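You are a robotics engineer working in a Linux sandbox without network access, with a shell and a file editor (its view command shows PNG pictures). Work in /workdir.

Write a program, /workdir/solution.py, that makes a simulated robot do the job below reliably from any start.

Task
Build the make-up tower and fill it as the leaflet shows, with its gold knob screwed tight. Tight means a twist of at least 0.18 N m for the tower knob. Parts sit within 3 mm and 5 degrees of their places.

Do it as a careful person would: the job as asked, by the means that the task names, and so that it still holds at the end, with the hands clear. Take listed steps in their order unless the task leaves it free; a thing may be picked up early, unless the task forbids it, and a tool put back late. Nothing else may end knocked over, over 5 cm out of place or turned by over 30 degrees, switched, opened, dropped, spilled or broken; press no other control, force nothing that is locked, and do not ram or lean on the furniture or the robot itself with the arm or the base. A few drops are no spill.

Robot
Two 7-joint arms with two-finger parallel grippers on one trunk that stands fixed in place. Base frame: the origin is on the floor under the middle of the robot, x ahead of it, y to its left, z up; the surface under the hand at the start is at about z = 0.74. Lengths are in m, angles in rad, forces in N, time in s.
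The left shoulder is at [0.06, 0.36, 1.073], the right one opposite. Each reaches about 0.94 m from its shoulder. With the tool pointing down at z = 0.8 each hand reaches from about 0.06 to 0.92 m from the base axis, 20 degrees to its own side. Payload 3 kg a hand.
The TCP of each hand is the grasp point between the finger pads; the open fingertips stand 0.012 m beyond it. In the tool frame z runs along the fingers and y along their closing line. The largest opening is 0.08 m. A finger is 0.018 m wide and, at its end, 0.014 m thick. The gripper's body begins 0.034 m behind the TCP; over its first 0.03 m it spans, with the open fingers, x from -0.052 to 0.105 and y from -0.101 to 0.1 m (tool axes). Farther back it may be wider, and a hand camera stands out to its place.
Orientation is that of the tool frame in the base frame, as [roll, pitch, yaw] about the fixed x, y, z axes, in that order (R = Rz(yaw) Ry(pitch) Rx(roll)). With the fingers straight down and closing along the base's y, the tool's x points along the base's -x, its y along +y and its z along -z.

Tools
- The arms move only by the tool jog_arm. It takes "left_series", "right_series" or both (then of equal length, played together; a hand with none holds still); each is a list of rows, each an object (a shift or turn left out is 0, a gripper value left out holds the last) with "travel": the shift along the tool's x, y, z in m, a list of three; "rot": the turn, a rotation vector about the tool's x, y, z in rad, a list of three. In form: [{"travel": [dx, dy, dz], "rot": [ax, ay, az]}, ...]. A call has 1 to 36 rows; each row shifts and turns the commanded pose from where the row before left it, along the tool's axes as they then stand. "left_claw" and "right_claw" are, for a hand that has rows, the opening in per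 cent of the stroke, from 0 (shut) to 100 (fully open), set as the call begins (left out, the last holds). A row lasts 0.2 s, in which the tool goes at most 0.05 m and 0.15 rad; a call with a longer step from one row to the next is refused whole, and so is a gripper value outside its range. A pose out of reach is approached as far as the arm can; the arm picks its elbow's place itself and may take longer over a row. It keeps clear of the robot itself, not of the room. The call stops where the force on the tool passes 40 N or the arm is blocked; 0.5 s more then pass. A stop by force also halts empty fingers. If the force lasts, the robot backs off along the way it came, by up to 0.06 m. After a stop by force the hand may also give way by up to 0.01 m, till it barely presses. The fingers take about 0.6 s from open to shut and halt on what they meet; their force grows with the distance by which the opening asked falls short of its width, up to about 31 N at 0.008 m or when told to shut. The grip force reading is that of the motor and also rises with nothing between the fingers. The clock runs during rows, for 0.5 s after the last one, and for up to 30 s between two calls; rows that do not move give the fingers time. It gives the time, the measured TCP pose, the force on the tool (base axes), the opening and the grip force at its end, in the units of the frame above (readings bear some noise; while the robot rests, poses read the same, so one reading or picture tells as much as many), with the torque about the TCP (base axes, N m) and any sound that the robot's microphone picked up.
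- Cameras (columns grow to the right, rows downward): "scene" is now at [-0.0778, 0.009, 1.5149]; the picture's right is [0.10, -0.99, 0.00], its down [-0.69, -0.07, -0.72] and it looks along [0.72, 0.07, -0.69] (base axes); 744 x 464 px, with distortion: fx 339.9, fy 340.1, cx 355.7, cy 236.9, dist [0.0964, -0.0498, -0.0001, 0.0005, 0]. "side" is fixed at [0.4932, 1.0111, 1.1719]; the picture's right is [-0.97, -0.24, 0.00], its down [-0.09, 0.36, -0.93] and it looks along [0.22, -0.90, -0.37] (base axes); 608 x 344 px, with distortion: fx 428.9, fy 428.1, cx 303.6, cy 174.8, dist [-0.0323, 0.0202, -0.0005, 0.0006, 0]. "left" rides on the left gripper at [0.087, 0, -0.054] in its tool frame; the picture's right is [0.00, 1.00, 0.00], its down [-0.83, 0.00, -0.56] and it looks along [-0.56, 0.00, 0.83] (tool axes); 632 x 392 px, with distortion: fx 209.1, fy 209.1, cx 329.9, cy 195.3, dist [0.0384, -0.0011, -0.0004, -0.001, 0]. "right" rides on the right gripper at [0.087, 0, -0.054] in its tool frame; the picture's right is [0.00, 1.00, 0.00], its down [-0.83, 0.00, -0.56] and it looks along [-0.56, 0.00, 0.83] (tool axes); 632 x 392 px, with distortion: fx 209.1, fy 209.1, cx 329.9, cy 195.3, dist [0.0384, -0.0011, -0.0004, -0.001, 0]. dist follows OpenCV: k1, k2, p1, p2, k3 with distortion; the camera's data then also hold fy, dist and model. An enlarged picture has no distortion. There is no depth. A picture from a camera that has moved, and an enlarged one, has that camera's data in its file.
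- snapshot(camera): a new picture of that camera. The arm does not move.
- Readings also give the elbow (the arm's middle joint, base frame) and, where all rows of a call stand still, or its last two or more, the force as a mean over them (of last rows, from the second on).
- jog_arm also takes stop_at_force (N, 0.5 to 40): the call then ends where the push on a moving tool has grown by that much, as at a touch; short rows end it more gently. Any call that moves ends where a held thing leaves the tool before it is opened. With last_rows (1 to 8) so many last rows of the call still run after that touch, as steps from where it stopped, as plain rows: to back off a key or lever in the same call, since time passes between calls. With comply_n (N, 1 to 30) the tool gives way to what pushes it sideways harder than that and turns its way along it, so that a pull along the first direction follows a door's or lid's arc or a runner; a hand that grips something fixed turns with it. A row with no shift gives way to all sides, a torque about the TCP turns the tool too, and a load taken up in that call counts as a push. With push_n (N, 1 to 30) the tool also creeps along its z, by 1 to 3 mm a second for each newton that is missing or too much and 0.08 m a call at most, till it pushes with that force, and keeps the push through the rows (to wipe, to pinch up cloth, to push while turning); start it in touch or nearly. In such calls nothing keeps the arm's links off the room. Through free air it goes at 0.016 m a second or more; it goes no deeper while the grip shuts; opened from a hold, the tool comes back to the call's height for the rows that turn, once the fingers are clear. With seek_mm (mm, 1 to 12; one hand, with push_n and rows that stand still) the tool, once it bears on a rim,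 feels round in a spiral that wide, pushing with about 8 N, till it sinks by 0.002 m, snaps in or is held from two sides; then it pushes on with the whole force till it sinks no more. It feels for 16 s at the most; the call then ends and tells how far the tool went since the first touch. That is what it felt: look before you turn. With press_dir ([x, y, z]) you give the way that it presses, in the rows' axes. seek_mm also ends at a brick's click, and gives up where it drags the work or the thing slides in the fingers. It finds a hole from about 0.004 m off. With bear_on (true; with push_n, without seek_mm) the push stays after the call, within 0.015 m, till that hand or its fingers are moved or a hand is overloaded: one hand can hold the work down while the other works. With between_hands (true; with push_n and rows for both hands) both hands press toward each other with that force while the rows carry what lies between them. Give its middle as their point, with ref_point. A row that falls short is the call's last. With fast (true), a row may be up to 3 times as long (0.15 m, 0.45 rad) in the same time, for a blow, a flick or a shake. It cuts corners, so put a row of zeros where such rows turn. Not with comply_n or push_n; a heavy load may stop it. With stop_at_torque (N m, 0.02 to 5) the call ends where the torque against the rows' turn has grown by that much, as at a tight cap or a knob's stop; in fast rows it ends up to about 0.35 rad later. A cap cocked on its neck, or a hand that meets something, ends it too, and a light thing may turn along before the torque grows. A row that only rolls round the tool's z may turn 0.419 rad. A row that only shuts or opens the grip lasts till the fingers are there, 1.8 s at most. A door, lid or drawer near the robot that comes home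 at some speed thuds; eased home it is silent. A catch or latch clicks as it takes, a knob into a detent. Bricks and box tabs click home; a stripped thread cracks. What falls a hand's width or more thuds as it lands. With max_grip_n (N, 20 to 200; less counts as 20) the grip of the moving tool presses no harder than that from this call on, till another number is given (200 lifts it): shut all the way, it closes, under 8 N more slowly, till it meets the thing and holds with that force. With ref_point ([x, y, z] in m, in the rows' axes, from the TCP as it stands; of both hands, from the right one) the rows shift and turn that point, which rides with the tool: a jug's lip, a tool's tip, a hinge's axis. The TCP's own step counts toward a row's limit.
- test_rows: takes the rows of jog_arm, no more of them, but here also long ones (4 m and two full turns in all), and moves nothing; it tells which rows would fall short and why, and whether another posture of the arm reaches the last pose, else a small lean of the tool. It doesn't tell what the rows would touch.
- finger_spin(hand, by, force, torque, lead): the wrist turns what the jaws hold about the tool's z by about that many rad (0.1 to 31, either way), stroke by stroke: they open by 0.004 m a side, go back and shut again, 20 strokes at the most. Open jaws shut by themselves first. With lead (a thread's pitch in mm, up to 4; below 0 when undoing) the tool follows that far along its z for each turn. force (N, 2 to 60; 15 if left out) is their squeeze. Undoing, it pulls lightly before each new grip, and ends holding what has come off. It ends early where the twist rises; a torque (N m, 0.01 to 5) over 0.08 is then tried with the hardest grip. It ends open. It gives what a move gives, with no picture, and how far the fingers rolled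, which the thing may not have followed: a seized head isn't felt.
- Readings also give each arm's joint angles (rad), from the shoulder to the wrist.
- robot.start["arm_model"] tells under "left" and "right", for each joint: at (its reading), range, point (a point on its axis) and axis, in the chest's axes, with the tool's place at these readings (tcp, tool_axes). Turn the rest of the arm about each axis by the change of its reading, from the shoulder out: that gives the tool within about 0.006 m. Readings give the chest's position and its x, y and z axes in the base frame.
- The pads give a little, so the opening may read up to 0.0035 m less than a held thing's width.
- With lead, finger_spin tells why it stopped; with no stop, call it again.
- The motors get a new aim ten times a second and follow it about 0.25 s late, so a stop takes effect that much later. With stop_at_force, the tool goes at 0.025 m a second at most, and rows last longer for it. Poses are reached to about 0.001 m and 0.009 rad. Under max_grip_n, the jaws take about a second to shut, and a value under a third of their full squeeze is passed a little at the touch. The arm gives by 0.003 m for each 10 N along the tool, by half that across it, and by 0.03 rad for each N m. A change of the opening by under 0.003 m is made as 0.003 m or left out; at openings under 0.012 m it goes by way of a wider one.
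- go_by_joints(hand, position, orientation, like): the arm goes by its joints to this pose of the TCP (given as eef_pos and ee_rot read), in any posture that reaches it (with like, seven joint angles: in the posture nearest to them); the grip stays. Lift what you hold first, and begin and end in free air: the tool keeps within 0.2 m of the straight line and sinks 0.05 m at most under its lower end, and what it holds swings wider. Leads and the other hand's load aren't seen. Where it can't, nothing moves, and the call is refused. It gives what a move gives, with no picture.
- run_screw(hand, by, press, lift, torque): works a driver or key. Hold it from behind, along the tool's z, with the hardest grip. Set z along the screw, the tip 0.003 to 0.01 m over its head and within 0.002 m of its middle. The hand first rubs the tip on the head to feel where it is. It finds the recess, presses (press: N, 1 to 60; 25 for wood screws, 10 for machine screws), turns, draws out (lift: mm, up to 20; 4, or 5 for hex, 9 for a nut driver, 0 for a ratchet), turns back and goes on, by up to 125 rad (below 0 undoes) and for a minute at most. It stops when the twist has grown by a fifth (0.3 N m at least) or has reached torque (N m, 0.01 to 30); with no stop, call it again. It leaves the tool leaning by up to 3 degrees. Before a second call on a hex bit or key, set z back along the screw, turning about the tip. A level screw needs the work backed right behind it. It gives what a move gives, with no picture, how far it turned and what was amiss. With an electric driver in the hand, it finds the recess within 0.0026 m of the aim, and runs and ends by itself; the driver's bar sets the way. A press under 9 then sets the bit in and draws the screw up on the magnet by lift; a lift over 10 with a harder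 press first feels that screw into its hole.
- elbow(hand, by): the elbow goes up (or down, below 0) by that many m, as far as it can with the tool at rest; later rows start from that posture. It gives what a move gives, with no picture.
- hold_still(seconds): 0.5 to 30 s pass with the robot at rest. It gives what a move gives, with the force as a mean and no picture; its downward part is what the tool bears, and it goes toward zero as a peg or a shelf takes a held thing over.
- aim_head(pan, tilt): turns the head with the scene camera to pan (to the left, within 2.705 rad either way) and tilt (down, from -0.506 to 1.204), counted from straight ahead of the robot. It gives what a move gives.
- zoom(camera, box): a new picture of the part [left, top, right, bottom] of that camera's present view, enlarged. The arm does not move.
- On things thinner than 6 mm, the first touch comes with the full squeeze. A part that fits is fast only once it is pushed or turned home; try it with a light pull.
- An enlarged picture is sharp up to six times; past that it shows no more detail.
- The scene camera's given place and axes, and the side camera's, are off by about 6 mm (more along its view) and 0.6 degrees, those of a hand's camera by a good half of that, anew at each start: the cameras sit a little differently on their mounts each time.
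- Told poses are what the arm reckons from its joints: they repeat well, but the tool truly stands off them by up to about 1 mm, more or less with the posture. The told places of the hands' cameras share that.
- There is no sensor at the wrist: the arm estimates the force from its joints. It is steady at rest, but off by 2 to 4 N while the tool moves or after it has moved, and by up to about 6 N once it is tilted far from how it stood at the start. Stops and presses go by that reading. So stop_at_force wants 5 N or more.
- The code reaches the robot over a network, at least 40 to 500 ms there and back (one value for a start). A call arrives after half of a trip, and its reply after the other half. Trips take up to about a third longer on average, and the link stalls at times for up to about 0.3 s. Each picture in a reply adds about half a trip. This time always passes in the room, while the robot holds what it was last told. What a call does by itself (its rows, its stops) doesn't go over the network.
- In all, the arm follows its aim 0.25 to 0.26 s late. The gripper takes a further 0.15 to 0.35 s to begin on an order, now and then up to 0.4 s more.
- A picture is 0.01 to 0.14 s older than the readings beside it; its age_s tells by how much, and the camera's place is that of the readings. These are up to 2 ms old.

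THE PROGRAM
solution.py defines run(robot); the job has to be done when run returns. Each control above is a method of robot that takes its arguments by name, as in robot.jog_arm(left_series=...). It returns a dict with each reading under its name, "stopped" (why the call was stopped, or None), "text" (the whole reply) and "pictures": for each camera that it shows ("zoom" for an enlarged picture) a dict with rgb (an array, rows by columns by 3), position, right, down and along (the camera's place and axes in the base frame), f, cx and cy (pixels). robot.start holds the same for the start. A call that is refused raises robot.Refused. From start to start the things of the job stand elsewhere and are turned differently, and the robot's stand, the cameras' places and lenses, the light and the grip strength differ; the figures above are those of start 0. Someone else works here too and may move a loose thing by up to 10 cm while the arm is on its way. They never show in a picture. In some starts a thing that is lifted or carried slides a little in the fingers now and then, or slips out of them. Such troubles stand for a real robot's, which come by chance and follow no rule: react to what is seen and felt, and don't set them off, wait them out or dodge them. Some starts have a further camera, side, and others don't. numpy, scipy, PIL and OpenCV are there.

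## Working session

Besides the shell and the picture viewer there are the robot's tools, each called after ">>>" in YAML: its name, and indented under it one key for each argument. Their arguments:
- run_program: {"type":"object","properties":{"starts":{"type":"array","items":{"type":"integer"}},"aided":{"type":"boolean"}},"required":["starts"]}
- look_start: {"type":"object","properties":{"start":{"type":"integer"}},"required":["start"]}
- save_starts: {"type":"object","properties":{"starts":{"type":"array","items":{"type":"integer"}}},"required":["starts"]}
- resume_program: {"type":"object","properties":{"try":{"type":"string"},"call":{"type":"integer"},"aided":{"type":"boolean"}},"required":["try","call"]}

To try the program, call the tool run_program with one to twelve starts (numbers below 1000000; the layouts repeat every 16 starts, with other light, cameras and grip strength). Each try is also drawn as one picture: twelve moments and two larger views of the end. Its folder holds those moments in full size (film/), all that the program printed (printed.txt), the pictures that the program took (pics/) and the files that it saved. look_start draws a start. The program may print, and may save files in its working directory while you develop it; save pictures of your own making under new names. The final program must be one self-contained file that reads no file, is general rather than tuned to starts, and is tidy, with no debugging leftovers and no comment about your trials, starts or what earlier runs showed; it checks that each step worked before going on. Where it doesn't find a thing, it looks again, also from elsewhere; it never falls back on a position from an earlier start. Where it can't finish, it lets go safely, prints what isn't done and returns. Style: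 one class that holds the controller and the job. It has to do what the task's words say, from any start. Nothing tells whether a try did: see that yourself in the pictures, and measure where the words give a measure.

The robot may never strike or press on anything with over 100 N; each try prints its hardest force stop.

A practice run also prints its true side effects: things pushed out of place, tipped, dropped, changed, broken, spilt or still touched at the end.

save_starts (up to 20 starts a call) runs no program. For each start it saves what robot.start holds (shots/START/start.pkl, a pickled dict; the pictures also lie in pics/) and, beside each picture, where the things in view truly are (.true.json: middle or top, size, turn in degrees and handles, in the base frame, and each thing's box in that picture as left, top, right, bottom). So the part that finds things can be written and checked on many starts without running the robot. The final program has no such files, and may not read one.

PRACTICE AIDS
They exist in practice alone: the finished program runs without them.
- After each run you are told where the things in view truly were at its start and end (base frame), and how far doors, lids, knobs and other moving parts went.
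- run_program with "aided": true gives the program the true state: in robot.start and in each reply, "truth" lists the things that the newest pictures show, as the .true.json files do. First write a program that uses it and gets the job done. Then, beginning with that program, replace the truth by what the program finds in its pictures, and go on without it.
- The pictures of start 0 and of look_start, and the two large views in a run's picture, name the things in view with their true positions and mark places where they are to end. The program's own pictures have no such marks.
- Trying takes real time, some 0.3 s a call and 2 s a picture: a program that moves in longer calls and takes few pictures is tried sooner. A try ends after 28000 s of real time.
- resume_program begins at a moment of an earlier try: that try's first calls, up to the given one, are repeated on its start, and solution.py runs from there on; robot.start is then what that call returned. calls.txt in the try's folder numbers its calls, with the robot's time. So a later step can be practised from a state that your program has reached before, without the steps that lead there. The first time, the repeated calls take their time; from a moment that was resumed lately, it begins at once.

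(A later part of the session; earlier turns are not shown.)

>>> run_program:
  starts: [94,95,96,97,98,99,100,101,102,103,104,105]

```text
start 94: the program ran to its end; ended at 1401 s after 656 calls; force stops 0; side effects: none; picture: runs/044_start94/film.png
truly, at the start (base frame, m): tower base middle [0.75, 0.006, 0.757], turned -95.0 degrees; cream pot middle [0.593, 0.238, 0.76], turned 57.0 degrees; divider middle [0.634, 0.423, 0.771], turned 22.0 degrees; cream pot middle [0.597, 0.169, 0.76], turned -87.0 degrees; divider middle [0.647, 0.391, 0.771], turned 22.0 degrees; cream pot middle [0.553, -0.034, 0.76], turned 128.0 degrees; divider middle [0.661, 0.359, 0.771], turned 22.0 degrees; cream pot middle [0.69, 0.177, 0.76], turned -47.0 degrees; divider middle [0.674, 0.326, 0.771], turned 22.0 degrees; tower column middle [0.626, -0.272, 0.784], turned 160.0 degrees; large tier middle [0.906, 0.272, 0.791], turned -148.0 degrees; small tier middle [0.88, -0.278, 0.755], turned -73.0 degrees; serum bottle middle [0.763, -0.408, 0.767], turned 139.0 degrees; black lipstick middle [0.783, -0.297, 0.774], turned -139.0 degrees; serum bottle middle [0.735, -0.245, 0.767], turned -149.0 degrees; black lipstick middle [0.588, 0.048, 0.774], turned -115.0 degrees
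truly, at the end (base frame, m): tower base middle [0.722, -0.002, 0.757], turned -90.0 degrees; cream pot middle [0.769, 0.044, 0.772], turned -18.0 degrees; divider middle [0.722, -0.068, 0.775], turned -91.0 degrees; cream pot middle [0.769, -0.048, 0.772], turned -11.0 degrees; divider middle [0.787, -0.002, 0.775], turned 0.0 degrees; cream pot middle [0.675, -0.048, 0.772], turned 99.0 degrees; divider middle [0.723, 0.064, 0.775], turned -90.0 degrees; cream pot middle [0.676, 0.045, 0.772], turned -33.0 degrees; divider middle [0.657, -0.002, 0.775], turned 0.0 degrees; tower column middle [0.722, -0.002, 0.796], turned -90.0 degrees; large tier middle [0.722, -0.003, 0.873], turned 90.0 degrees; small tier middle [0.722, -0.003, 0.899], turned -90.0 degrees; serum bottle middle [0.676, -0.05, 0.854], turned 140.0 degrees; black lipstick middle [0.687, -0.002, 0.923], turned 175.0 degrees; serum bottle middle [0.768, -0.049, 0.854], turned 150.0 degrees; black lipstick middle [0.756, -0.002, 0.923], turned -85.0 degrees
The tower is built and filled, and its knob is tight.

start 95: the program ran to its end; ended at 1273 s after 674 calls; force stops 0; side effects: none; picture: runs/044_start95/film.png
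truly, at the start (base frame, m): tower base middle [0.804, 0.08, 0.757], turned -80.0 degrees; cream pot middle [0.886, 0.466, 0.76], turned -72.0 degrees; divider middle [0.621, 0.498, 0.771], turned 27.0 degrees; cream pot middle [0.631, 0.159, 0.76], turned 47.0 degrees; divider middle [0.637, 0.467, 0.771], turned 27.0 degrees; cream pot middle [0.71, 0.327, 0.76], turned -93.0 degrees; divider middle [0.653, 0.436, 0.771], turned 27.0 degrees; cream pot middle [0.596, 0.306, 0.76], turned 76.0 degrees; divider middle [0.669, 0.404, 0.771], turned 27.0 degrees; tower column middle [0.615, -0.059, 0.784], turned 24.0 degrees; large tier middle [0.845, 0.317, 0.791], turned 177.0 degrees; small tier middle [0.906, -0.253, 0.755], turned -20.0 degrees; serum bottle middle [0.79, -0.447, 0.767], turned 16.0 degrees; black lipstick middle [0.676, -0.13, 0.774], turned 171.0 degrees; serum bottle middle [0.738, -0.207, 0.767], turned -26.0 degrees; black lipstick middle [0.688, -0.281, 0.774], turned 151.0 degrees
truly, at the end (base frame, m): tower base middle [0.687, 0.016, 0.757], turned -180.0 degrees; cream pot middle [0.734, -0.03, 0.772], turned -116.0 degrees; divider middle [0.688, -0.05, 0.775], turned -89.0 degrees; cream pot middle [0.641, -0.031, 0.772], turned -28.0 degrees; divider middle [0.687, 0.081, 0.775], turned -89.0 degrees; cream pot middle [0.64, 0.063, 0.772], turned -92.0 degrees; divider middle [0.622, 0.015, 0.775], turned 0.0 degrees; cream pot middle [0.733, 0.063, 0.772], turned 2.0 degrees; divider middle [0.753, 0.016, 0.775], turned 0.0 degrees; tower column middle [0.688, 0.015, 0.796], turned 1.0 degrees; large tier middle [0.688, 0.015, 0.873], turned 91.0 degrees; small tier middle [0.688, 0.015, 0.899], turned 91.0 degrees;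 serum bottle middle [0.642, -0.032, 0.854], turned 153.0 degrees; black lipstick middle [0.722, 0.016, 0.923], turned 111.0 degrees; serum bottle middle [0.64, 0.061, 0.854], turned 96.0 degrees; black lipstick middle [0.689, -0.02, 0.923], turned -165.0 degrees
The tower is built and filled, and its knob is tight.

start 96: the program ran to its end; ended at 1468 s after 690 calls; force stops 0; side effects: none; picture: runs/044_start96/film.png
truly, at the start (base frame, m): tower base middle [0.778, 0.111, 0.757], turned -89.0 degrees; cream pot middle [0.895, 0.514, 0.76], turned 74.0 degrees; divider middle [0.633, 0.514, 0.771], turned -2.0 degrees; cream pot middle [0.612, 0.227, 0.76], turned -6.0 degrees; divider middle [0.632, 0.479, 0.771], turned -2.0 degrees; cream pot middle [0.606, 0.093, 0.76], turned -17.0 degrees; divider middle [0.631, 0.444, 0.771], turned -2.0 degrees; cream pot middle [0.71, 0.329, 0.76], turned -41.0 degrees; divider middle [0.629, 0.409, 0.771], turned -2.0 degrees; tower column middle [0.656, -0.261, 0.784], turned -144.0 degrees; large tier middle [0.855, 0.354, 0.791], turned -90.0 degrees; small tier middle [0.935, -0.248, 0.755], turned -4.0 degrees; serum bottle middle [0.835, -0.312, 0.767], turned -13.0 degrees; black lipstick middle [0.696, -0.347, 0.774], turned -21.0 degrees; serum bottle middle [0.682, -0.106, 0.767], turned 134.0 degrees; black lipstick middle [0.661, -0.045, 0.774], turned 106.0 degrees
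truly, at the end (base frame, m): tower base middle [0.657, 0.057, 0.757], turned -90.0 degrees; cream pot middle [0.704, 0.104, 0.772], turned -46.0 degrees; divider middle [0.657, -0.008, 0.775], turned -90.0 degrees; cream pot middle [0.61, 0.104, 0.772], turned 10.0 degrees; divider middle [0.657, 0.123, 0.775], turned -90.0 degrees; cream pot middle [0.611, 0.01, 0.772], turned -79.0 degrees; divider middle [0.722, 0.057, 0.775], turned 0.0 degrees; cream pot middle [0.704, 0.011, 0.772], turned -41.0 degrees; divider middle [0.591, 0.057, 0.775], turned 0.0 degrees; tower column middle [0.657, 0.057, 0.796], turned 178.0 degrees; large tier middle [0.657, 0.058, 0.873], turned 180.0 degrees; small tier middle [0.657, 0.057, 0.899], turned 0.0 degrees; serum bottle middle [0.703, 0.105, 0.854], turned -57.0 degrees; black lipstick middle [0.657, 0.091, 0.923], turned 24.0 degrees; serum bottle middle [0.611, 0.01, 0.854], turned -136.0 degrees; black lipstick middle [0.657, 0.022, 0.923], turned 124.0 degrees
The tower is built and filled, and its knob is tight.

start 97: the program ran to its end; ended at 1654 s after 748 calls; force stops 0; side effects: none; picture: runs/044_start97/film.png
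truly, at the start (base frame, m): tower base middle [0.768, -0.069, 0.757], turned -82.0 degrees; cream pot middle [0.716, 0.444, 0.76], turned 173.0 degrees; divider middle [0.65, 0.369, 0.771], turned 1.0 degrees; cream pot middle [0.597, -0.025, 0.76], turned -159.0 degrees; divider middle [0.651, 0.334, 0.771], turned 1.0 degrees; cream pot middle [0.786, 0.105, 0.76], turned -99.0 degrees; divider middle [0.651, 0.299, 0.771], turned 1.0 degrees; cream pot middle [0.681, 0.144, 0.76], turned -35.0 degrees; divider middle [0.651, 0.264, 0.771], turned 1.0 degrees; tower column middle [0.72, -0.31, 0.784], turned -96.0 degrees; large tier middle [0.828, 0.237, 0.791], turned -89.0 degrees; small tier middle [0.698, -0.547, 0.755], turned 108.0 degrees; serum bottle middle [0.652, -0.382, 0.767], turned -75.0 degrees; black lipstick middle [0.612, -0.149, 0.774], turned 37.0 degrees; serum bottle middle [0.706, -0.375, 0.767], turned -108.0 degrees; black lipstick middle [0.807, -0.245, 0.774], turned -179.0 degrees
truly, at the end (base frame, m): tower base middle [0.667, -0.011, 0.757], turned -90.0 degrees; cream pot middle [0.62, -0.058, 0.772], turned 113.0 degrees; divider middle [0.602, -0.012, 0.775], turned 0.0 degrees; cream pot middle [0.714, -0.059, 0.772], turned -1.0 degrees; divider middle [0.733, -0.012, 0.775], turned 0.0 degrees; cream pot middle [0.714, 0.036, 0.772], turned -173.0 degrees; divider middle [0.668, -0.078, 0.775], turned -90.0 degrees; cream pot middle [0.621, 0.035, 0.772], turned -20.0 degrees; divider middle [0.668, 0.055, 0.775], turned -90.0 degrees; tower column middle [0.667, -0.011, 0.796], turned -90.0 degrees; large tier middle [0.667, -0.011, 0.873], turned -89.0 degrees; small tier middle [0.667, -0.011, 0.899], turned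 -180.0 degrees; serum bottle middle [0.621, 0.035, 0.854], turned -30.0 degrees; black lipstick middle [0.701, -0.011, 0.923], turned -37.0 degrees; serum bottle middle [0.714, -0.057, 0.854], turned -152.0 degrees; black lipstick middle [0.667, -0.046, 0.923], turned -147.0 degrees
Setback: the pot has slipped out of the fingers.
Setback: the bottle has slipped out of the fingers.
The tower is built and filled, and its knob is tight.

start 98: the program ran to its end; ended at 1239 s after 650 calls; force stops 0; side effects: none; picture: runs/044_start98/film.png
truly, at the start (base frame, m): tower base middle [0.76, 0.053, 0.757], turned -78.0 degrees; cream pot middle [0.586, 0.017, 0.76], turned 168.0 degrees; divider middle [0.655, 0.51, 0.771], turned 15.0 degrees; cream pot middle [0.586, 0.16, 0.76], turned -4.0 degrees; divider middle [0.664, 0.476, 0.771], turned 15.0 degrees; cream pot middle [0.652, 0.307, 0.76], turned -98.0 degrees; divider middle [0.673, 0.442, 0.771], turned 15.0 degrees; cream pot middle [0.662, 0.234, 0.76], turned -74.0 degrees; divider middle [0.682, 0.408, 0.771], turned 15.0 degrees; tower column middle [0.783, -0.332, 0.784], turned -59.0 degrees; large tier middle [0.855, 0.305, 0.791], turned -93.0 degrees; small tier middle [0.903, -0.192, 0.755], turned 82.0 degrees; serum bottle middle [0.656, -0.147, 0.767], turned 36.0 degrees; black lipstick middle [0.732, -0.312, 0.774], turned 25.0 degrees; serum bottle middle [0.783, -0.396, 0.767], turned 172.0 degrees; black lipstick middle [0.58, -0.077, 0.774], turned 152.0 degrees
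truly, at the end (base frame, m): tower base middle [0.673, 0.033, 0.757], turned -90.0 degrees; cream pot middle [0.72, -0.014, 0.772], turned -163.0 degrees; divider middle [0.673, -0.034, 0.775], turned -90.0 degrees; cream pot middle [0.626, -0.014, 0.772], turned -49.0 degrees; divider middle [0.672, 0.1, 0.775], turned -90.0 degrees; cream pot middle [0.72, 0.08, 0.772], turned 171.0 degrees; divider middle [0.739, 0.033, 0.775], turned 0.0 degrees; cream pot middle [0.626, 0.08, 0.772], turned -58.0 degrees; divider middle [0.608, 0.033, 0.775], turned 0.0 degrees; tower column middle [0.673, 0.033, 0.796], turned -1.0 degrees; large tier middle [0.673, 0.033, 0.873], turned -179.0 degrees; small tier middle [0.673, 0.033, 0.899], turned 91.0 degrees; serum bottle middle [0.627, -0.015, 0.854], turned 156.0 degrees; black lipstick middle [0.673, -0.002, 0.923], turned 71.0 degrees; serum bottle middle [0.72, -0.013, 0.854], turned 127.0 degrees; black lipstick middle [0.638, 0.033, 0.923], turned 78.0 degrees
The tower is built and filled, and its knob is tight.

start 99: the program ran to its end; ended at 1261 s after 657 calls; force stops 0; side effects: none; picture: runs/044_start99/film.png
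truly, at the start (base frame, m): tower base middle [0.778, -0.075, 0.757], turned -105.0 degrees; cream pot middle [0.777, 0.319, 0.76], turned -102.0 degrees; divider middle [0.676, 0.34, 0.771], turned 6.0 degrees; cream pot middle [0.6, 0.169, 0.76], turned -113.0 degrees; divider middle [0.68, 0.305, 0.771], turned 6.0 degrees; cream pot middle [0.585, 0.266, 0.76], turned -91.0 degrees; divider middle [0.683, 0.271, 0.771], turned 6.0 degrees; cream pot middle [0.677, 0.11, 0.76], turned -44.0 degrees; divider middle [0.686, 0.236, 0.771], turned 6.0 degrees; tower column middle [0.689, -0.501, 0.784], turned 34.0 degrees; large tier middle [0.846, 0.178, 0.791], turned -88.0 degrees; small tier middle [0.808, -0.331, 0.755], turned -177.0 degrees; serum bottle middle [0.683, -0.325, 0.767], turned 155.0 degrees; black lipstick middle [0.62, -0.409, 0.774], turned 161.0 degrees; serum bottle middle [0.615, -0.358, 0.767], turned -83.0 degrees; black lipstick middle [0.741, -0.426, 0.774], turned 40.0 degrees
truly, at the end (base frame, m): tower base middle [0.673, -0.007, 0.757], turned -90.0 degrees; cream pot middle [0.72, 0.039, 0.772], turned 138.0 degrees; divider middle [0.738, -0.007, 0.775], turned 0.0 degrees; cream pot middle [0.627, -0.053, 0.772], turned -157.0 degrees; divider middle [0.608, -0.008, 0.775], turned 0.0 degrees; cream pot middle [0.719, -0.054, 0.772], turned -122.0 degrees; divider middle [0.673, -0.072, 0.775], turned -90.0 degrees; cream pot middle [0.626, 0.039, 0.772], turned -31.0 degrees; divider middle [0.673, 0.058, 0.775], turned -90.0 degrees; tower column middle [0.673, -0.007, 0.796], turned 90.0 degrees; large tier middle [0.673, -0.007, 0.873], turned -179.0 degrees; small tier middle [0.672, -0.007, 0.899], turned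 -180.0 degrees; serum bottle middle [0.625, 0.039, 0.854], turned -68.0 degrees; black lipstick middle [0.673, -0.042, 0.923], turned -153.0 degrees; serum bottle middle [0.718, 0.041, 0.854], turned -52.0 degrees; black lipstick middle [0.706, -0.006, 0.923], turned -5.0 degrees
The tower is built and filled, and its knob is tight.

start 100: the program ran to its end; ended at 1859 s after 925 calls; force stops 0; side effects: none; picture: runs/044_start100/film.png
truly, at the start (base frame, m): tower base middle [0.757, 0.067, 0.757], turned -93.0 degrees; cream pot middle [0.703, 0.623, 0.76], turned -98.0 degrees; divider middle [0.637, 0.518, 0.771], turned 2.0 degrees; cream pot middle [0.61, 0.29, 0.76], turned -124.0 degrees; divider middle [0.638, 0.483, 0.771], turned 2.0 degrees; cream pot middle [0.695, 0.236, 0.76], turned 165.0 degrees; divider middle [0.639, 0.448, 0.771], turned 2.0 degrees; cream pot middle [0.752, 0.483, 0.76], turned -140.0 degrees; divider middle [0.64, 0.413, 0.771], turned 2.0 degrees; tower column middle [0.922, -0.27, 0.784], turned -85.0 degrees; large tier middle [0.84, 0.345, 0.791], turned -90.0 degrees; small tier middle [0.816, -0.233, 0.755], turned -114.0 degrees; serum bottle middle [0.642, -0.378, 0.767], turned 155.0 degrees; black lipstick middle [0.632, -0.14, 0.774], turned 132.0 degrees; serum bottle middle [0.753, -0.404, 0.767], turned 168.0 degrees; black lipstick middle [0.852, -0.1, 0.774], turned 16.0 degrees
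truly, at the end (base frame, m): tower base middle [0.658, 0.033, 0.757], turned -180.0 degrees; cream pot middle [0.705, 0.08, 0.772], turned 143.0 degrees; divider middle [0.658, -0.033, 0.775], turned -90.0 degrees; cream pot middle [0.611, -0.014, 0.772], turned 147.0 degrees; divider middle [0.658, 0.099, 0.775], turned -90.0 degrees; cream pot middle [0.611, 0.08, 0.772], turned -180.0 degrees; divider middle [0.724, 0.033, 0.775], turned 0.0 degrees; cream pot middle [0.704, -0.014, 0.772], turned -154.0 degrees; divider middle [0.593, 0.033, 0.775], turned 0.0 degrees; tower column middle [0.658, 0.033, 0.796], turned 0.0 degrees; large tier middle [0.658, 0.032, 0.873], turned -90.0 degrees; small tier middle [0.658, 0.033, 0.899], turned -90.0 degrees; serum bottle middle [0.611, 0.079, 0.854], turned -71.0 degrees; black lipstick middle [0.692, 0.032, 0.923], turned 72.0 degrees; serum bottle middle [0.612, -0.014, 0.854], turned -81.0 degrees; black lipstick middle [0.657, 0.066, 0.923], turned 106.0 degrees
Setback: the base has slipped out of the fingers.
Setback: the bottle has slipped out of the fingers.
Setback: the lipstick has slipped out of the fingers.
The tower is built and filled, and its knob is tight.

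start 101: the program ran to its end; ended at 2195 s after 1031 calls; force stops 0; side effects: none; picture: runs/044_start101/film.png
truly, at the start (base frame, m): tower base middle [0.663, 0.01, 0.757], turned -130.0 degrees; cream pot middle [0.878, 0.152, 0.76], turned 44.0 degrees; divider middle [0.617, 0.35, 0.771], turned 3.0 degrees; cream pot middle [0.898, 0.279, 0.76], turned -115.0 degrees; divider middle [0.618, 0.315, 0.771], turned 3.0 degrees; cream pot middle [0.744, 0.25, 0.76], turned -111.0 degrees; divider middle [0.62, 0.28, 0.771], turned 3.0 degrees; cream pot middle [0.663, 0.537, 0.76], turned -134.0 degrees; divider middle [0.622, 0.245, 0.771], turned 3.0 degrees; tower column middle [0.658, -0.276, 0.784], turned -14.0 degrees; large tier middle [0.832, 0.429, 0.791], turned 171.0 degrees; small tier middle [0.845, -0.253, 0.755], turned -99.0 degrees; serum bottle middle [0.725, -0.338, 0.767], turned -159.0 degrees; black lipstick middle [0.599, -0.336, 0.774], turned -121.0 degrees; serum bottle middle [0.854, -0.488, 0.767], turned 14.0 degrees; black lipstick middle [0.62, -0.182, 0.774], turned -80.0 degrees
truly, at the end (base frame, m): tower base middle [0.663, -0.002, 0.757], turned -90.0 degrees; cream pot middle [0.709, -0.048, 0.772], turned 26.0 degrees; divider middle [0.663, -0.068, 0.775], turned -90.0 degrees; cream pot middle [0.709, 0.044, 0.772], turned 140.0 degrees; divider middle [0.596, -0.002, 0.775], turned 0.0 degrees; cream pot middle [0.616, -0.048, 0.772], turned 174.0 degrees; divider middle [0.728, -0.002, 0.775], turned 0.0 degrees; cream pot middle [0.616, 0.045, 0.772], turned -148.0 degrees; divider middle [0.663, 0.064, 0.775], turned -90.0 degrees; tower column middle [0.663, -0.002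, 0.796], turned 0.0 degrees; large tier middle [0.663, -0.002, 0.873], turned 90.0 degrees; small tier middle [0.663, -0.002, 0.899], turned -90.0 degrees; serum bottle middle [0.709, 0.045, 0.854], turned 157.0 degrees; black lipstick middle [0.663, -0.036, 0.923], turned -76.0 degrees; serum bottle middle [0.616, -0.048, 0.854], turned 36.0 degrees; black lipstick middle [0.664, 0.033, 0.923], turned -51.0 degrees
Setback: the bottle has slipped out of the fingers.
Setback: the bottle has slipped out of the fingers.
Setback: the bottle has slipped out of the fingers.
The tower is built and filled, and its knob is tight.

start 102: the program ran to its end; ended at 1634 s after 877 calls; force stops 0; side effects: none; picture: runs/044_start102/film.png
truly, at the start (base frame, m): tower base middle [0.786, 0.076, 0.757], turned -100.0 degrees; cream pot middle [0.598, 0.266, 0.76], turned 73.0 degrees; divider middle [0.62, 0.559, 0.771], turned 32.0 degrees; cream pot middle [0.586, 0.018, 0.76], turned 100.0 degrees; divider middle [0.639, 0.529, 0.771], turned 32.0 degrees; cream pot middle [0.8, 0.494, 0.76], turned -145.0 degrees; divider middle [0.657, 0.499, 0.771], turned 32.0 degrees; cream pot middle [0.708, 0.29, 0.76], turned -63.0 degrees; divider middle [0.676, 0.47, 0.771], turned 32.0 degrees; tower column middle [0.926, -0.266, 0.784], turned 31.0 degrees; large tier middle [0.844, 0.312, 0.791], turned -88.0 degrees; small tier middle [0.894, -0.138, 0.755], turned -7.0 degrees; serum bottle middle [0.777, -0.201, 0.767], turned -20.0 degrees; black lipstick middle [0.591, 0.08, 0.774], turned 53.0 degrees; serum bottle middle [0.721, -0.11, 0.767], turned 31.0 degrees; black lipstick middle [0.867, -0.299, 0.774], turned 97.0 degrees
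truly, at the end (base frame, m): tower base middle [0.658, 0.034, 0.757], turned -90.0 degrees; cream pot middle [0.61, -0.012, 0.772], turned -2.0 degrees; divider middle [0.657, -0.032, 0.775], turned -90.0 degrees; cream pot middle [0.611, 0.081, 0.772], turned 129.0 degrees; divider middle [0.657, 0.1, 0.775], turned -90.0 degrees; cream pot middle [0.704, -0.013, 0.772], turned -160.0 degrees; divider middle [0.592, 0.034, 0.775], turned 0.0 degrees; cream pot middle [0.704, 0.08, 0.772], turned 162.0 degrees; divider middle [0.723, 0.033, 0.775], turned 0.0 degrees; tower column middle [0.658, 0.034, 0.796], turned -3.0 degrees; large tier middle [0.658, 0.034, 0.873], turned -90.0 degrees; small tier middle [0.657, 0.033, 0.899], turned 90.0 degrees; serum bottle middle [0.611, 0.081, 0.854], turned 11.0 degrees; black lipstick middle [0.657, -0.001, 0.923], turned 34.0 degrees; serum bottle middle [0.705, 0.08, 0.854], turned -1.0 degrees; black lipstick middle [0.622, 0.034, 0.923], turned 81.0 degrees
Setback: the knob has slipped out of the fingers.
Setback: the lipstick has slipped out of the fingers.
Setback: the knob does not sit in its place.
The tower is built and filled, and its knob is tight.

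start 103: the program ran to its end; ended at 2374 s after 1074 calls; force stops 0; side effects: none; picture: runs/044_start103/film.png
truly, at the start (base frame, m): tower base middle [0.769, 0.129, 0.757], turned -87.0 degrees; cream pot middle [0.618, 0.394, 0.76], turned -115.0 degrees; divider middle [0.642, 0.568, 0.771], turned 14.0 degrees; cream pot middle [0.575, 0.309, 0.76], turned -71.0 degrees; divider middle [0.651, 0.534, 0.771], turned 14.0 degrees; cream pot middle [0.801, 0.33, 0.76], turned -89.0 degrees; divider middle [0.659, 0.5, 0.771], turned 14.0 degrees; cream pot middle [0.706, 0.305, 0.76], turned -47.0 degrees; divider middle [0.667, 0.466, 0.771], turned 14.0 degrees; tower column middle [0.595, 0.109, 0.784], turned -68.0 degrees; large tier middle [0.944, 0.491, 0.791], turned 110.0 degrees; small tier middle [0.876, -0.107, 0.755], turned -64.0 degrees; serum bottle middle [0.853, -0.341, 0.767], turned 139.0 degrees; black lipstick middle [0.645, -0.051, 0.774], turned -3.0 degrees; serum bottle middle [0.696, -0.315, 0.767], turned 159.0 degrees; black lipstick middle [0.712, -0.194, 0.774], turned 125.0 degrees
truly, at the end (base frame, m): tower base middle [0.658, 0.092, 0.757], turned -90.0 degrees; cream pot middle [0.704, 0.045, 0.772], turned -100.0 degrees; divider middle [0.657, 0.026, 0.775], turned -90.0 degrees; cream pot middle [0.704, 0.138, 0.772], turned -124.0 degrees; divider middle [0.723, 0.091, 0.775], turned 0.0 degrees; cream pot middle [0.611, 0.139, 0.772], turned -89.0 degrees; divider middle [0.657, 0.158, 0.775], turned -90.0 degrees; cream pot middle [0.61, 0.046, 0.772], turned -98.0 degrees; divider middle [0.592, 0.092, 0.775], turned 0.0 degrees; tower column middle [0.657, 0.092, 0.796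], turned -91.0 degrees; large tier middle [0.658, 0.092, 0.873], turned 0.0 degrees; small tier middle [0.658, 0.092, 0.899], turned -90.0 degrees; serum bottle middle [0.705, 0.139, 0.854], turned 109.0 degrees; black lipstick middle [0.658, 0.127, 0.923], turned -3.0 degrees; serum bottle middle [0.704, 0.045, 0.854], turned 115.0 degrees; black lipstick middle [0.658, 0.057, 0.923], turned 155.0 degrees
Setback: the pot has slipped out of the fingers.
Setback: the pot has slipped out of the fingers.
Setback: the divider has slipped out of the fingers.
Setback: the divider has slipped out of the fingers.
Setback: the divider has slipped out of the fingers.
Setback: the column has slipped out of the fingers.
Setback: the lipstick has slipped out of the fingers.
Not done: the tiers are turned against the base.

start 104: the program ran to its end; ended at 1397 s after 711 calls; force stops 0; side effects: none; picture: runs/044_start104/film.png
truly, at the start (base frame, m): tower base middle [0.82, -0.022, 0.757], turned -94.0 degrees; cream pot middle [0.696, 0.205, 0.76], turned -13.0 degrees; divider middle [0.671, 0.401, 0.771], turned 1.0 degrees; cream pot middle [0.65, 0.075, 0.76], turned 74.0 degrees; divider middle [0.672, 0.366, 0.771], turned 1.0 degrees; cream pot middle [0.804, 0.39, 0.76], turned 43.0 degrees; divider middle [0.672, 0.331, 0.771], turned 1.0 degrees; cream pot middle [0.628, -0.06, 0.76], turned -58.0 degrees; divider middle [0.673, 0.296, 0.771], turned 1.0 degrees; tower column middle [0.648, -0.354, 0.784], turned -28.0 degrees; large tier middle [0.84, 0.245, 0.791], turned -90.0 degrees; small tier middle [0.944, -0.297, 0.755], turned -86.0 degrees; serum bottle middle [0.624, -0.27, 0.767], turned -66.0 degrees; black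 lipstick middle [0.711, -0.253, 0.774], turned -134.0 degrees; serum bottle middle [0.666, -0.17, 0.767], turned -135.0 degrees; black lipstick middle [0.872, -0.466, 0.774], turned -132.0 degrees
truly, at the end (base frame, m): tower base middle [0.667, 0.012, 0.757], turned 0.0 degrees; cream pot middle [0.62, 0.059, 0.772], turned 2.0 degrees; divider middle [0.667, -0.053, 0.775], turned -90.0 degrees; cream pot middle [0.713, -0.034, 0.772], turned 101.0 degrees; divider middle [0.732, 0.012, 0.775], turned 0.0 degrees; cream pot middle [0.714, 0.059, 0.772], turned -48.0 degrees; divider middle [0.601, 0.013, 0.775], turned 0.0 degrees; cream pot middle [0.62, -0.034, 0.772], turned -119.0 degrees; divider middle [0.668, 0.078, 0.775], turned -90.0 degrees; tower column middle [0.667, 0.012, 0.796], turned 0.0 degrees; large tier middle [0.667, 0.012, 0.873], turned -180.0 degrees; small tier middle [0.667, 0.011, 0.899], turned -90.0 degrees; serum bottle middle [0.621, -0.035, 0.854], turned 54.0 degrees; black lipstick middle [0.668, -0.024, 0.923], turned -103.0 degrees; serum bottle middle [0.621, 0.058, 0.854], turned -13.0 degrees; black lipstick middle [0.632, 0.011, 0.923], turned -132.0 degrees
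The tower is built and filled, and its knob is tight.

start 105: the program ran to its end; ended at 1245 s after 427 calls; force stops 0; side effects: none; picture: runs/044_start105/film.png
truly, at the start (base frame, m): tower base middle [0.803, 0.048, 0.757], turned -81.0 degrees; cream pot middle [0.824, 0.466, 0.76], turned -9.0 degrees; divider middle [0.668, 0.475, 0.771], turned -5.0 degrees; cream pot middle [0.571, 0.347, 0.76], turned -4.0 degrees; divider middle [0.665, 0.44, 0.771], turned -5.0 degrees; cream pot middle [0.707, 0.291, 0.76], turned -102.0 degrees; divider middle [0.662, 0.405, 0.771], turned -5.0 degrees; cream pot middle [0.621, 0.169, 0.76], turned -53.0 degrees; divider middle [0.659, 0.37, 0.771], turned -5.0 degrees; tower column middle [0.643, -0.141, 0.784], turned 57.0 degrees; large tier middle [0.84, 0.295, 0.791], turned -90.0 degrees; small tier middle [0.813, -0.231, 0.755], turned 118.0 degrees; serum bottle middle [0.7, -0.264, 0.767], turned 54.0 degrees; black lipstick middle [0.695, -0.337, 0.774], turned 178.0 degrees; serum bottle middle [0.627, -0.315, 0.767], turned 80.0 degrees; black lipstick middle [0.74, -0.34, 0.774], turned 75.0 degrees
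truly, at the end (base frame, m): tower base middle [0.672, 0.007, 0.757], turned 180.0 degrees; cream pot middle [0.718, -0.039, 0.772], turned -28.0 degrees; divider middle [0.672, -0.058, 0.775], turned -90.0 degrees; cream pot middle [0.719, 0.054, 0.772], turned -123.0 degrees; divider middle [0.673, 0.073, 0.775], turned -90.0 degrees; cream pot middle [0.625, -0.04, 0.772], turned 153.0 degrees; divider middle [0.635, 0.085, 0.78], turned -4.0 degrees; cream pot middle [0.625, 0.053, 0.772], turned -38.0 degrees; divider middle [0.708, 0.322, 0.742], turned 44.0 degrees; tower column middle [0.643, -0.141, 0.784], turned 57.0 degrees; large tier middle [0.802, 0.249, 0.791], turned -90.0 degrees; small tier middle [0.813, -0.231, 0.755], turned 118.0 degrees; serum bottle middle [0.7, -0.264, 0.767], turned 54.0 degrees; black lipstick middle [0.695, -0.337, 0.774], turned 178.0 degrees; serum bottle middle [0.627, -0.315, 0.767], turned 80.0 degrees; black lipstick middle [0.74, -0.34, 0.774], turned 75.0 degrees
Setback: the divider has slipped out of the fingers.
Setback: the divider has slipped out of the fingers.
Setback: the divider has slipped out of the fingers.
Setback: there is no way to take the divider to its place.
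Setback: there is no way to take the divider to its place.
Setback: there is no way to take the divider to its place.
Setback: there is no way to take the divider to its place.
Setback: there is no way to take the divider to its place.
Setback: there is no way to take the divider to its place.
Setback: there is no way to take the divider to its place.
Not done: 2 x divider not in place, 1 x column not in place, 1 x large tier not in place, 4 x bottle not in place, 1 x small tier not in place, 1 x knob not in place, 4 x lipstick not in place.
```

```bash
cd /workdir; for s in 102 103 105; do python dev/dg.py 044_start$s; done; grep -n "twists\|inspect" runs/044_start103/log.txt | cut -c1-220; grep -n "knob\|spin" runs/044_start102/log.txt | cut -c1-260
```

```text
start102  potL~0.2. lipL. basL. potL. potL. potL. potL. divL. divL. divL. divL. colR~0.6. larL. botR(-1.4) botR(-1.6) botR(-1.2) botR. smaR~0.6. knoR
  !495 the knob has slipped out of the fingers [F520 kno 637,-282,761 z-0.9 0.50/0.69] lipR
  !533 the lipstick has slipped out of the fingers [F556 lip 594,-111,740 z1.0 0.50/0.79] knoR{2.8>1.9,0.2>0.7}<SLID@569>(1.8) [F588 kno 650,-353,761 z-0.5 0.73/0.68] knoR{2.1>1.6,0.3>0.2}. [F620 kno 658,-339,754 z0.0 0.67/0.76] knoR{1.6>0.3,0.8>0.5}. [F655 kno 657,-338,740 z1.0 0.61/0.85] knoR<SLID@670>(9.5) sp18 sp15 sp3
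  !682 the knob does not sit in its place [F705 kno 656,33,914 z1.0 0.62/0.88] tw[-6.21 -5.89] knoL sp4 tw[-5.82 -5.66] tw[0.03 0.16] lipL. lipR. lipR. lipR~0.2. tw[-0.07 -0.37] min pot-13
start103  colL. basL. potL. potL
  !121 the pot has slipped out of the fingers [F176 pot 727,338,761 z0.0 0.29/0.74] potL{1.5>0.3,0.4>0.8}. [F208 pot 726,309,740 z1.0 0.73/0.83] potL. potL !241 [F295 pot 563,262,761 z0.0 0.45/0.60] potL{1.6>0.3,0.7>0.6}(-2.5) [F327 pot 803,305,740 z1.0 0.75/0.88] potL. potL. divL. divL
  !417 the divider has slipped out of the fingers divL !452 [F475 div 650,536,749 z1.0 0.39/0.86] divL. divL. divL !546 [F569 div 601,343,743 z-0.0 0.84/0.76] divL{1.6>1.6,0.0>0.0}. [F601 div 806,268,743 z-0.0 0.86/0.75] divL{1.6>0.0,0.5>1.1}. [F633 div 716,323,741 z1.0 0.56/0.78] divL. colR
  !672 the column has slipped out of the fingers [F698 col 604,-137,740 z1.0 0.60/0.89] colL. larL~0.8. botR. botR. botR. botR~0.2. smaR~0.4. knoR(8.6) sp18 sp15 sp4 tw[-3.08 -2.85] tw[0.28 0.07] lipR. lipR
  !962 the lipstick has slipped out of the fingers [F987 lip 585,-245,740 z1.0 0.42/0.85] lipR. lipR~0.2. lipR~0.2. tw[ 0.13 -5.36] min pot-10
start105  basL~0.2. potL. potL. potL. potL~0.2. divL(9.1). divL. divL
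  !242 the divider has slipped out of the fingers [F295 div 633,101,765 z0.7 0.84/0.65] divL !307 [F330 div 658,370,748 z1.0 0.34/0.85] divL !342 [F398 div 693,338,742 z0.0 0.83/0.75]
  !398 there is no way to take the divider to its place !405 !409 !413 !417 !421 !425
730:[910 2078] NOTE twists [-3.08 -2.85] base [657.61  92.69 739.22] -90.12
747:[930 2124] NOTE twists [0.28 0.07] base [657.82  92.97 739.4 ] -90.20
862:[1070 2359] NOTE twists [ 0.13 -5.36] base [657.57  92.88 739.24] -90.17
863:[1070 2359] NOTE inspect bas47 pot4 pot-3 pot-7 pot-10 div11 div78 div60 div66 col8 lar81 bot53 bot71 bot55 bot55 sma42 kno52 lip-1 lip7 lip14 lip-2
316:[375 616]   around knob [ 682. -305.] 0.00
358:[420 674]   around knob [ 682. -305.] 0.00
380:[442 702]   around knob [ 682. -305.] 0.00
422:[485 762 real 954] PICK knob right [ 682. -305.  740.] -> [657.  33. 913.] h 3 None leans 0.00 0.02 tools 0.00 0.02 cost 2.81 tilt 0.00 yaws 0.52 1.57
425:[489 767]   refit knob d [ 2.18 -0.66 -0.72] [-0. -2.  0.] z 739.72 sup 0.98 54
427:[492 773]   refit knob d [-0.82 -0.14  0.64] [1. 1. 0.] z 740.36 sup 0.96 54
431:[495 777] SETBACK the knob has slipped out of the fingers
444:[520 810] NOTE fallen knob [ 638. -282.  752.] -> [ 636.7 -281.9  761. ] axis [-0.33  0.02 -0.94] col 0.50 sup 0.69 107
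453:[531 838]   around knob [ 637. -282.] 0.06
469:[556 874 real 1077] PICK knob right [ 637. -282.  761.] -> [ 652. -352.  759.] h 5 None leans 2.80 1.87 tools 0.20 0.73 cost 29.84 tilt 2.60 yaws -0.06 1.18
471:[560 889]   refit knob d [ 3.    0.58 -0.62] [-0. -0. 91.] z 760.43 sup 0.69 35
473:[563 895]   refit knob d [-1.71 -0.23  1.1 ] [-0.  0.  1.] z 761.52 sup 0.46 39
479:[569 904]   grip knob d [ 0.49 -0.1  -2.85] [-0. 51.  0.] z 836.46 sup 0.42 26
480:[569 904]   slid knob d [ 0.71 -0.05  2.15] [  0. -54.  -0.] z 841.46 sup 0.64 25
481:[569 904]   SLID knob
483:[572 910]   grip knob d [ 0.02 -0.06  0.23] [ 1. -9. -0.] z 764.46 sup 0.67 24
484:[572 910]   slid knob d [ 0.09 -0.06 -6.85] [ 0. 34. -0.] z 757.39 sup 0.72 25
487:[574 913]  PRESS knob [-0.15 -0.08  1.83] [ 2. -1.  3.] F [-0.13  0.05 -0.8 ]
494:[588 934] NOTE fallen knob [ 648. -363.  757.] -> [ 650.1 -353.1  761.1] axis [-0.33 -0.8  -0.5 ] col 0.73 sup 0.68 153
496:[588 934 real 1127] PICK knob right [ 650. -353.  761.] -> [ 657. -341.  755.] h 10 None leans 2.09 1.57 tools 0.30 0.22 cost 25.73 tilt 1.79 yaws 1.18 1.18
498:[592 943]   refit knob d [ 1.73 -0.08 -1.1 ] [ 0. -2. 12.] z 759.98 sup 0.76 54
500:[595 949]   refit knob d [-1.03  0.64  0.96] [-0. -0. 56.] z 760.94 sup 0.69 51
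507:[601 956]   grip knob d [-0.1  -0.38  1.35] [   1. -114.    0.] z 836.56 sup 0.97 35
509:[604 961]   grip knob d [-0.13 -0.36  1.31] [   0. -112.    0.] z 760.58 sup 0.91 33
512:[606 964]  PRESS knob [ 0.72 -0.46  0.89] [-1. -5. -0.] F [1.99 0.93 0.7 ]
519:[620 983] NOTE fallen knob [ 653. -352.  756.] -> [ 658.2 -339.   754. ] axis [-0.37 -0.93  0.  ] col 0.67 sup 0.76 206
521:[620 983 real 1174] PICK knob right [ 658. -339.  754.] -> [ 656. -341.  744.] h 15 None leans 1.57 0.30 tools 0.80 0.47 cost 9.56 tilt 0.77 yaws -1.95 1.18
526:[626 1000]   refit knob d [0.16 0.21 0.59] [ 0. -0.  3.] z 754.62 sup 0.85 41
528:[629 1005]   refit knob d [-1.36 -0.23  0.47] [ 0. -0. -3.] z 755.09 sup 0.55 40
533:[636 1019]   grip knob d [ 1.22 -0.22  0.24] [ -3. -57.  -0.] z 825.61 sup 0.72 29
534:[636 1019]   slid knob d [ 1.22 -0.22  0.24] [ -3. -57.  -0.] z 825.61 sup 0.72 29
536:[639 1024]   grip knob d [ 0.28 -0.12  0.13] [ -3. -17.   0.] z 749.60 sup 0.57 28
537:[639 1024]   slid knob d [-0.42 -0.22  1.17] [ 1. 34. -0.] z 750.65 sup 0.67 27
540:[641 1028]  PRESS knob [ 0.01 -0.13 -0.96] [ 2. -4.  2.] F [ 1.01 -0.88  0.3 ]
547:[655 1047] NOTE fallen knob [ 658. -338.  755.] -> [ 657.4 -337.9  740.2] axis [0.04 0.01 1.  ] col 0.61 sup 0.85 214
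549:[655 1047 real 1240] PICK knob right [ 657. -338.  740.] -> [657.  33. 913.] h 3 None leans 0.00 0.02 tools 0.00 0.02 cost 2.79 tilt 0.00 yaws 0.74 1.57
552:[659 1057]   refit knob d [ 1.3  -0.47 -0.44] [ 1. -2.  0.] z 739.56 sup 0.98 54
554:[662 1062]   refit knob d [-0.91 -0.11  1.03] [-1.  1. -0.] z 740.59 sup 0.94 54
561:[670 1075]   grip knob d [ 0.3  -0.08 -0.27] [ -0. -33.   0.] z 936.33 sup 0.47 40
562:[670 1075]   slid knob d [ 0.32 -0.06 -2.4 ] [ 1. -5.  0.] z 934.20 sup 0.98 43
563:[670 1075]   SLID knob
565:[673 1078]   grip knob d [-0.02 -0.03 -0.09] [-1.  2.  0.] z 926.21 sup 0.93 43
569:[675 1081]  PRESS knob [ 0.12 -0.45  9.49] [ 6. -3. -4.] F [ 0.3 -0.5  0.2]
570:[676 1148] spin [656.54  33.97 937.1 ] 43.70 fingers rolled: 18.675 | strokes: 7
571:[677 1213] spin [656.24  32.77 934.  ] 42.70 fingers rolled: 15.533 | strokes: 6
572:[678 1258] spin [657.14  32.87 933.3 ] 43.40 fingers rolled: 3.77 | strokes: 5 | stopped: the twist at the wrist rose to the torque asked for
575:[682 1262]   refit knob d [-1.11  0.48  2.83] [ 3.  3. -0.] z 915.24 sup 1.00 54
576:[682 1262] SETBACK the knob does not sit in its place
587:[705 1319] NOTE fallen knob [657.  33. 927.] -> [656.3  32.6 914.3] axis [0.01 0.01 1.  ] col 0.62 sup 0.88 216
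599:[718 1345 real 1720] PICK knob left [656.  33. 914.] -> [656.  33. 914.] h 3 None leans 0.01 0.01 tools 0.01 0.01 cost 5.08 tilt 0.00 yaws -0.88 -0.90
601:[722 1355]   refit knob d [-0.43 -0.03 -0.  ] [ 1.  3. -0.] z 914.34 sup 0.98 54
603:[725 1359]   refit knob d [-0.26  0.36 -0.19] [ 0.  3. -0.] z 914.15 sup 0.96 54
605:[727 1403] spin [656.4   33.3  930.07] 43.70 fingers rolled: 4.922 | strokes: 5 | stopped: the twist at the wrist rose to the torque asked for
608:[731 1407]   refit knob d [-0.88 -0.16  1.2 ] [-6. 25. -0.] z 914.93 sup 0.96 53
```

```bash
cd /workdir && ls && wc -l src/* && cat build.py && ls dev
```

```text
bak
build.py
dev
mont.py
pics
runs
shots
solution.py
src
start0
   320 src/a_shapes.py
   552 src/b_vision.py
   471 src/c_room.py
   936 src/d_job.py
  2279 total
import sys,re
parts=[open(f'/workdir/src/{f}.py').read() for f in ('a_shapes','b_vision','c_room','d_job')]
s=''.join(parts)
if 'final' in sys.argv: s=''.join(l for l in s.splitlines(True) if not l.rstrip().endswith('#DEV'))
else:
    s+=open('/workdir/dev/devlog.py').read()
    for a in sys.argv[1:]: s+=(open(a).read() if a.endswith('.py') else a)+'\n'
compile(s,'solution.py','exec'); open('/workdir/solution.py','w').write(s); print(len(s.splitlines()),'lines')
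base_fit.pkl
data.py
devlog.py
dg.py
drops.py
e1.py
e2.py
e3.py
e4.py
e5.py
e6.py
e7.py
e8.py
e9.py
eng.py
explib.py
fardrop.py
flip.py
g0.py
g1.py
g2.py
g3.py
g4.py
lib.py
mounts.pkl
off.py
rake.py
resume.py
rl.py
slips.py
sub.py
t1.py
t10.py
t11.py
t12.py
t13.py
t14.py
t15.py
t16.py
t17.py
t18.py
t19.py
t2.py
t20.py
t21.py
t22.py
t23.py
t24.py
t25.py
t26.py
t27.py
t28.py
t29.py
t3.py
t30.py
t31.py
t32.py
t33.py
t34.py
t35.py
t36.py
t37.py
t38.py
t39.py
t3b.py
t4.py
t40.py
t41.py
t42.py
t43.py
t44.py
t45.py
t46.py
t47.py
t48.py
t49.py
t5.py
t6.py
t7.py
t8.py
t9.py
undef.py
vm.py
world0.pkl
world1.pkl
world10.pkl
world11.pkl
world12.pkl
world13.pkl
world14.pkl
world15.pkl
world2.pkl
world3.pkl
world4.pkl
world5.pkl
world6.pkl
world7.pkl
world8.pkl
world9.pkl
```

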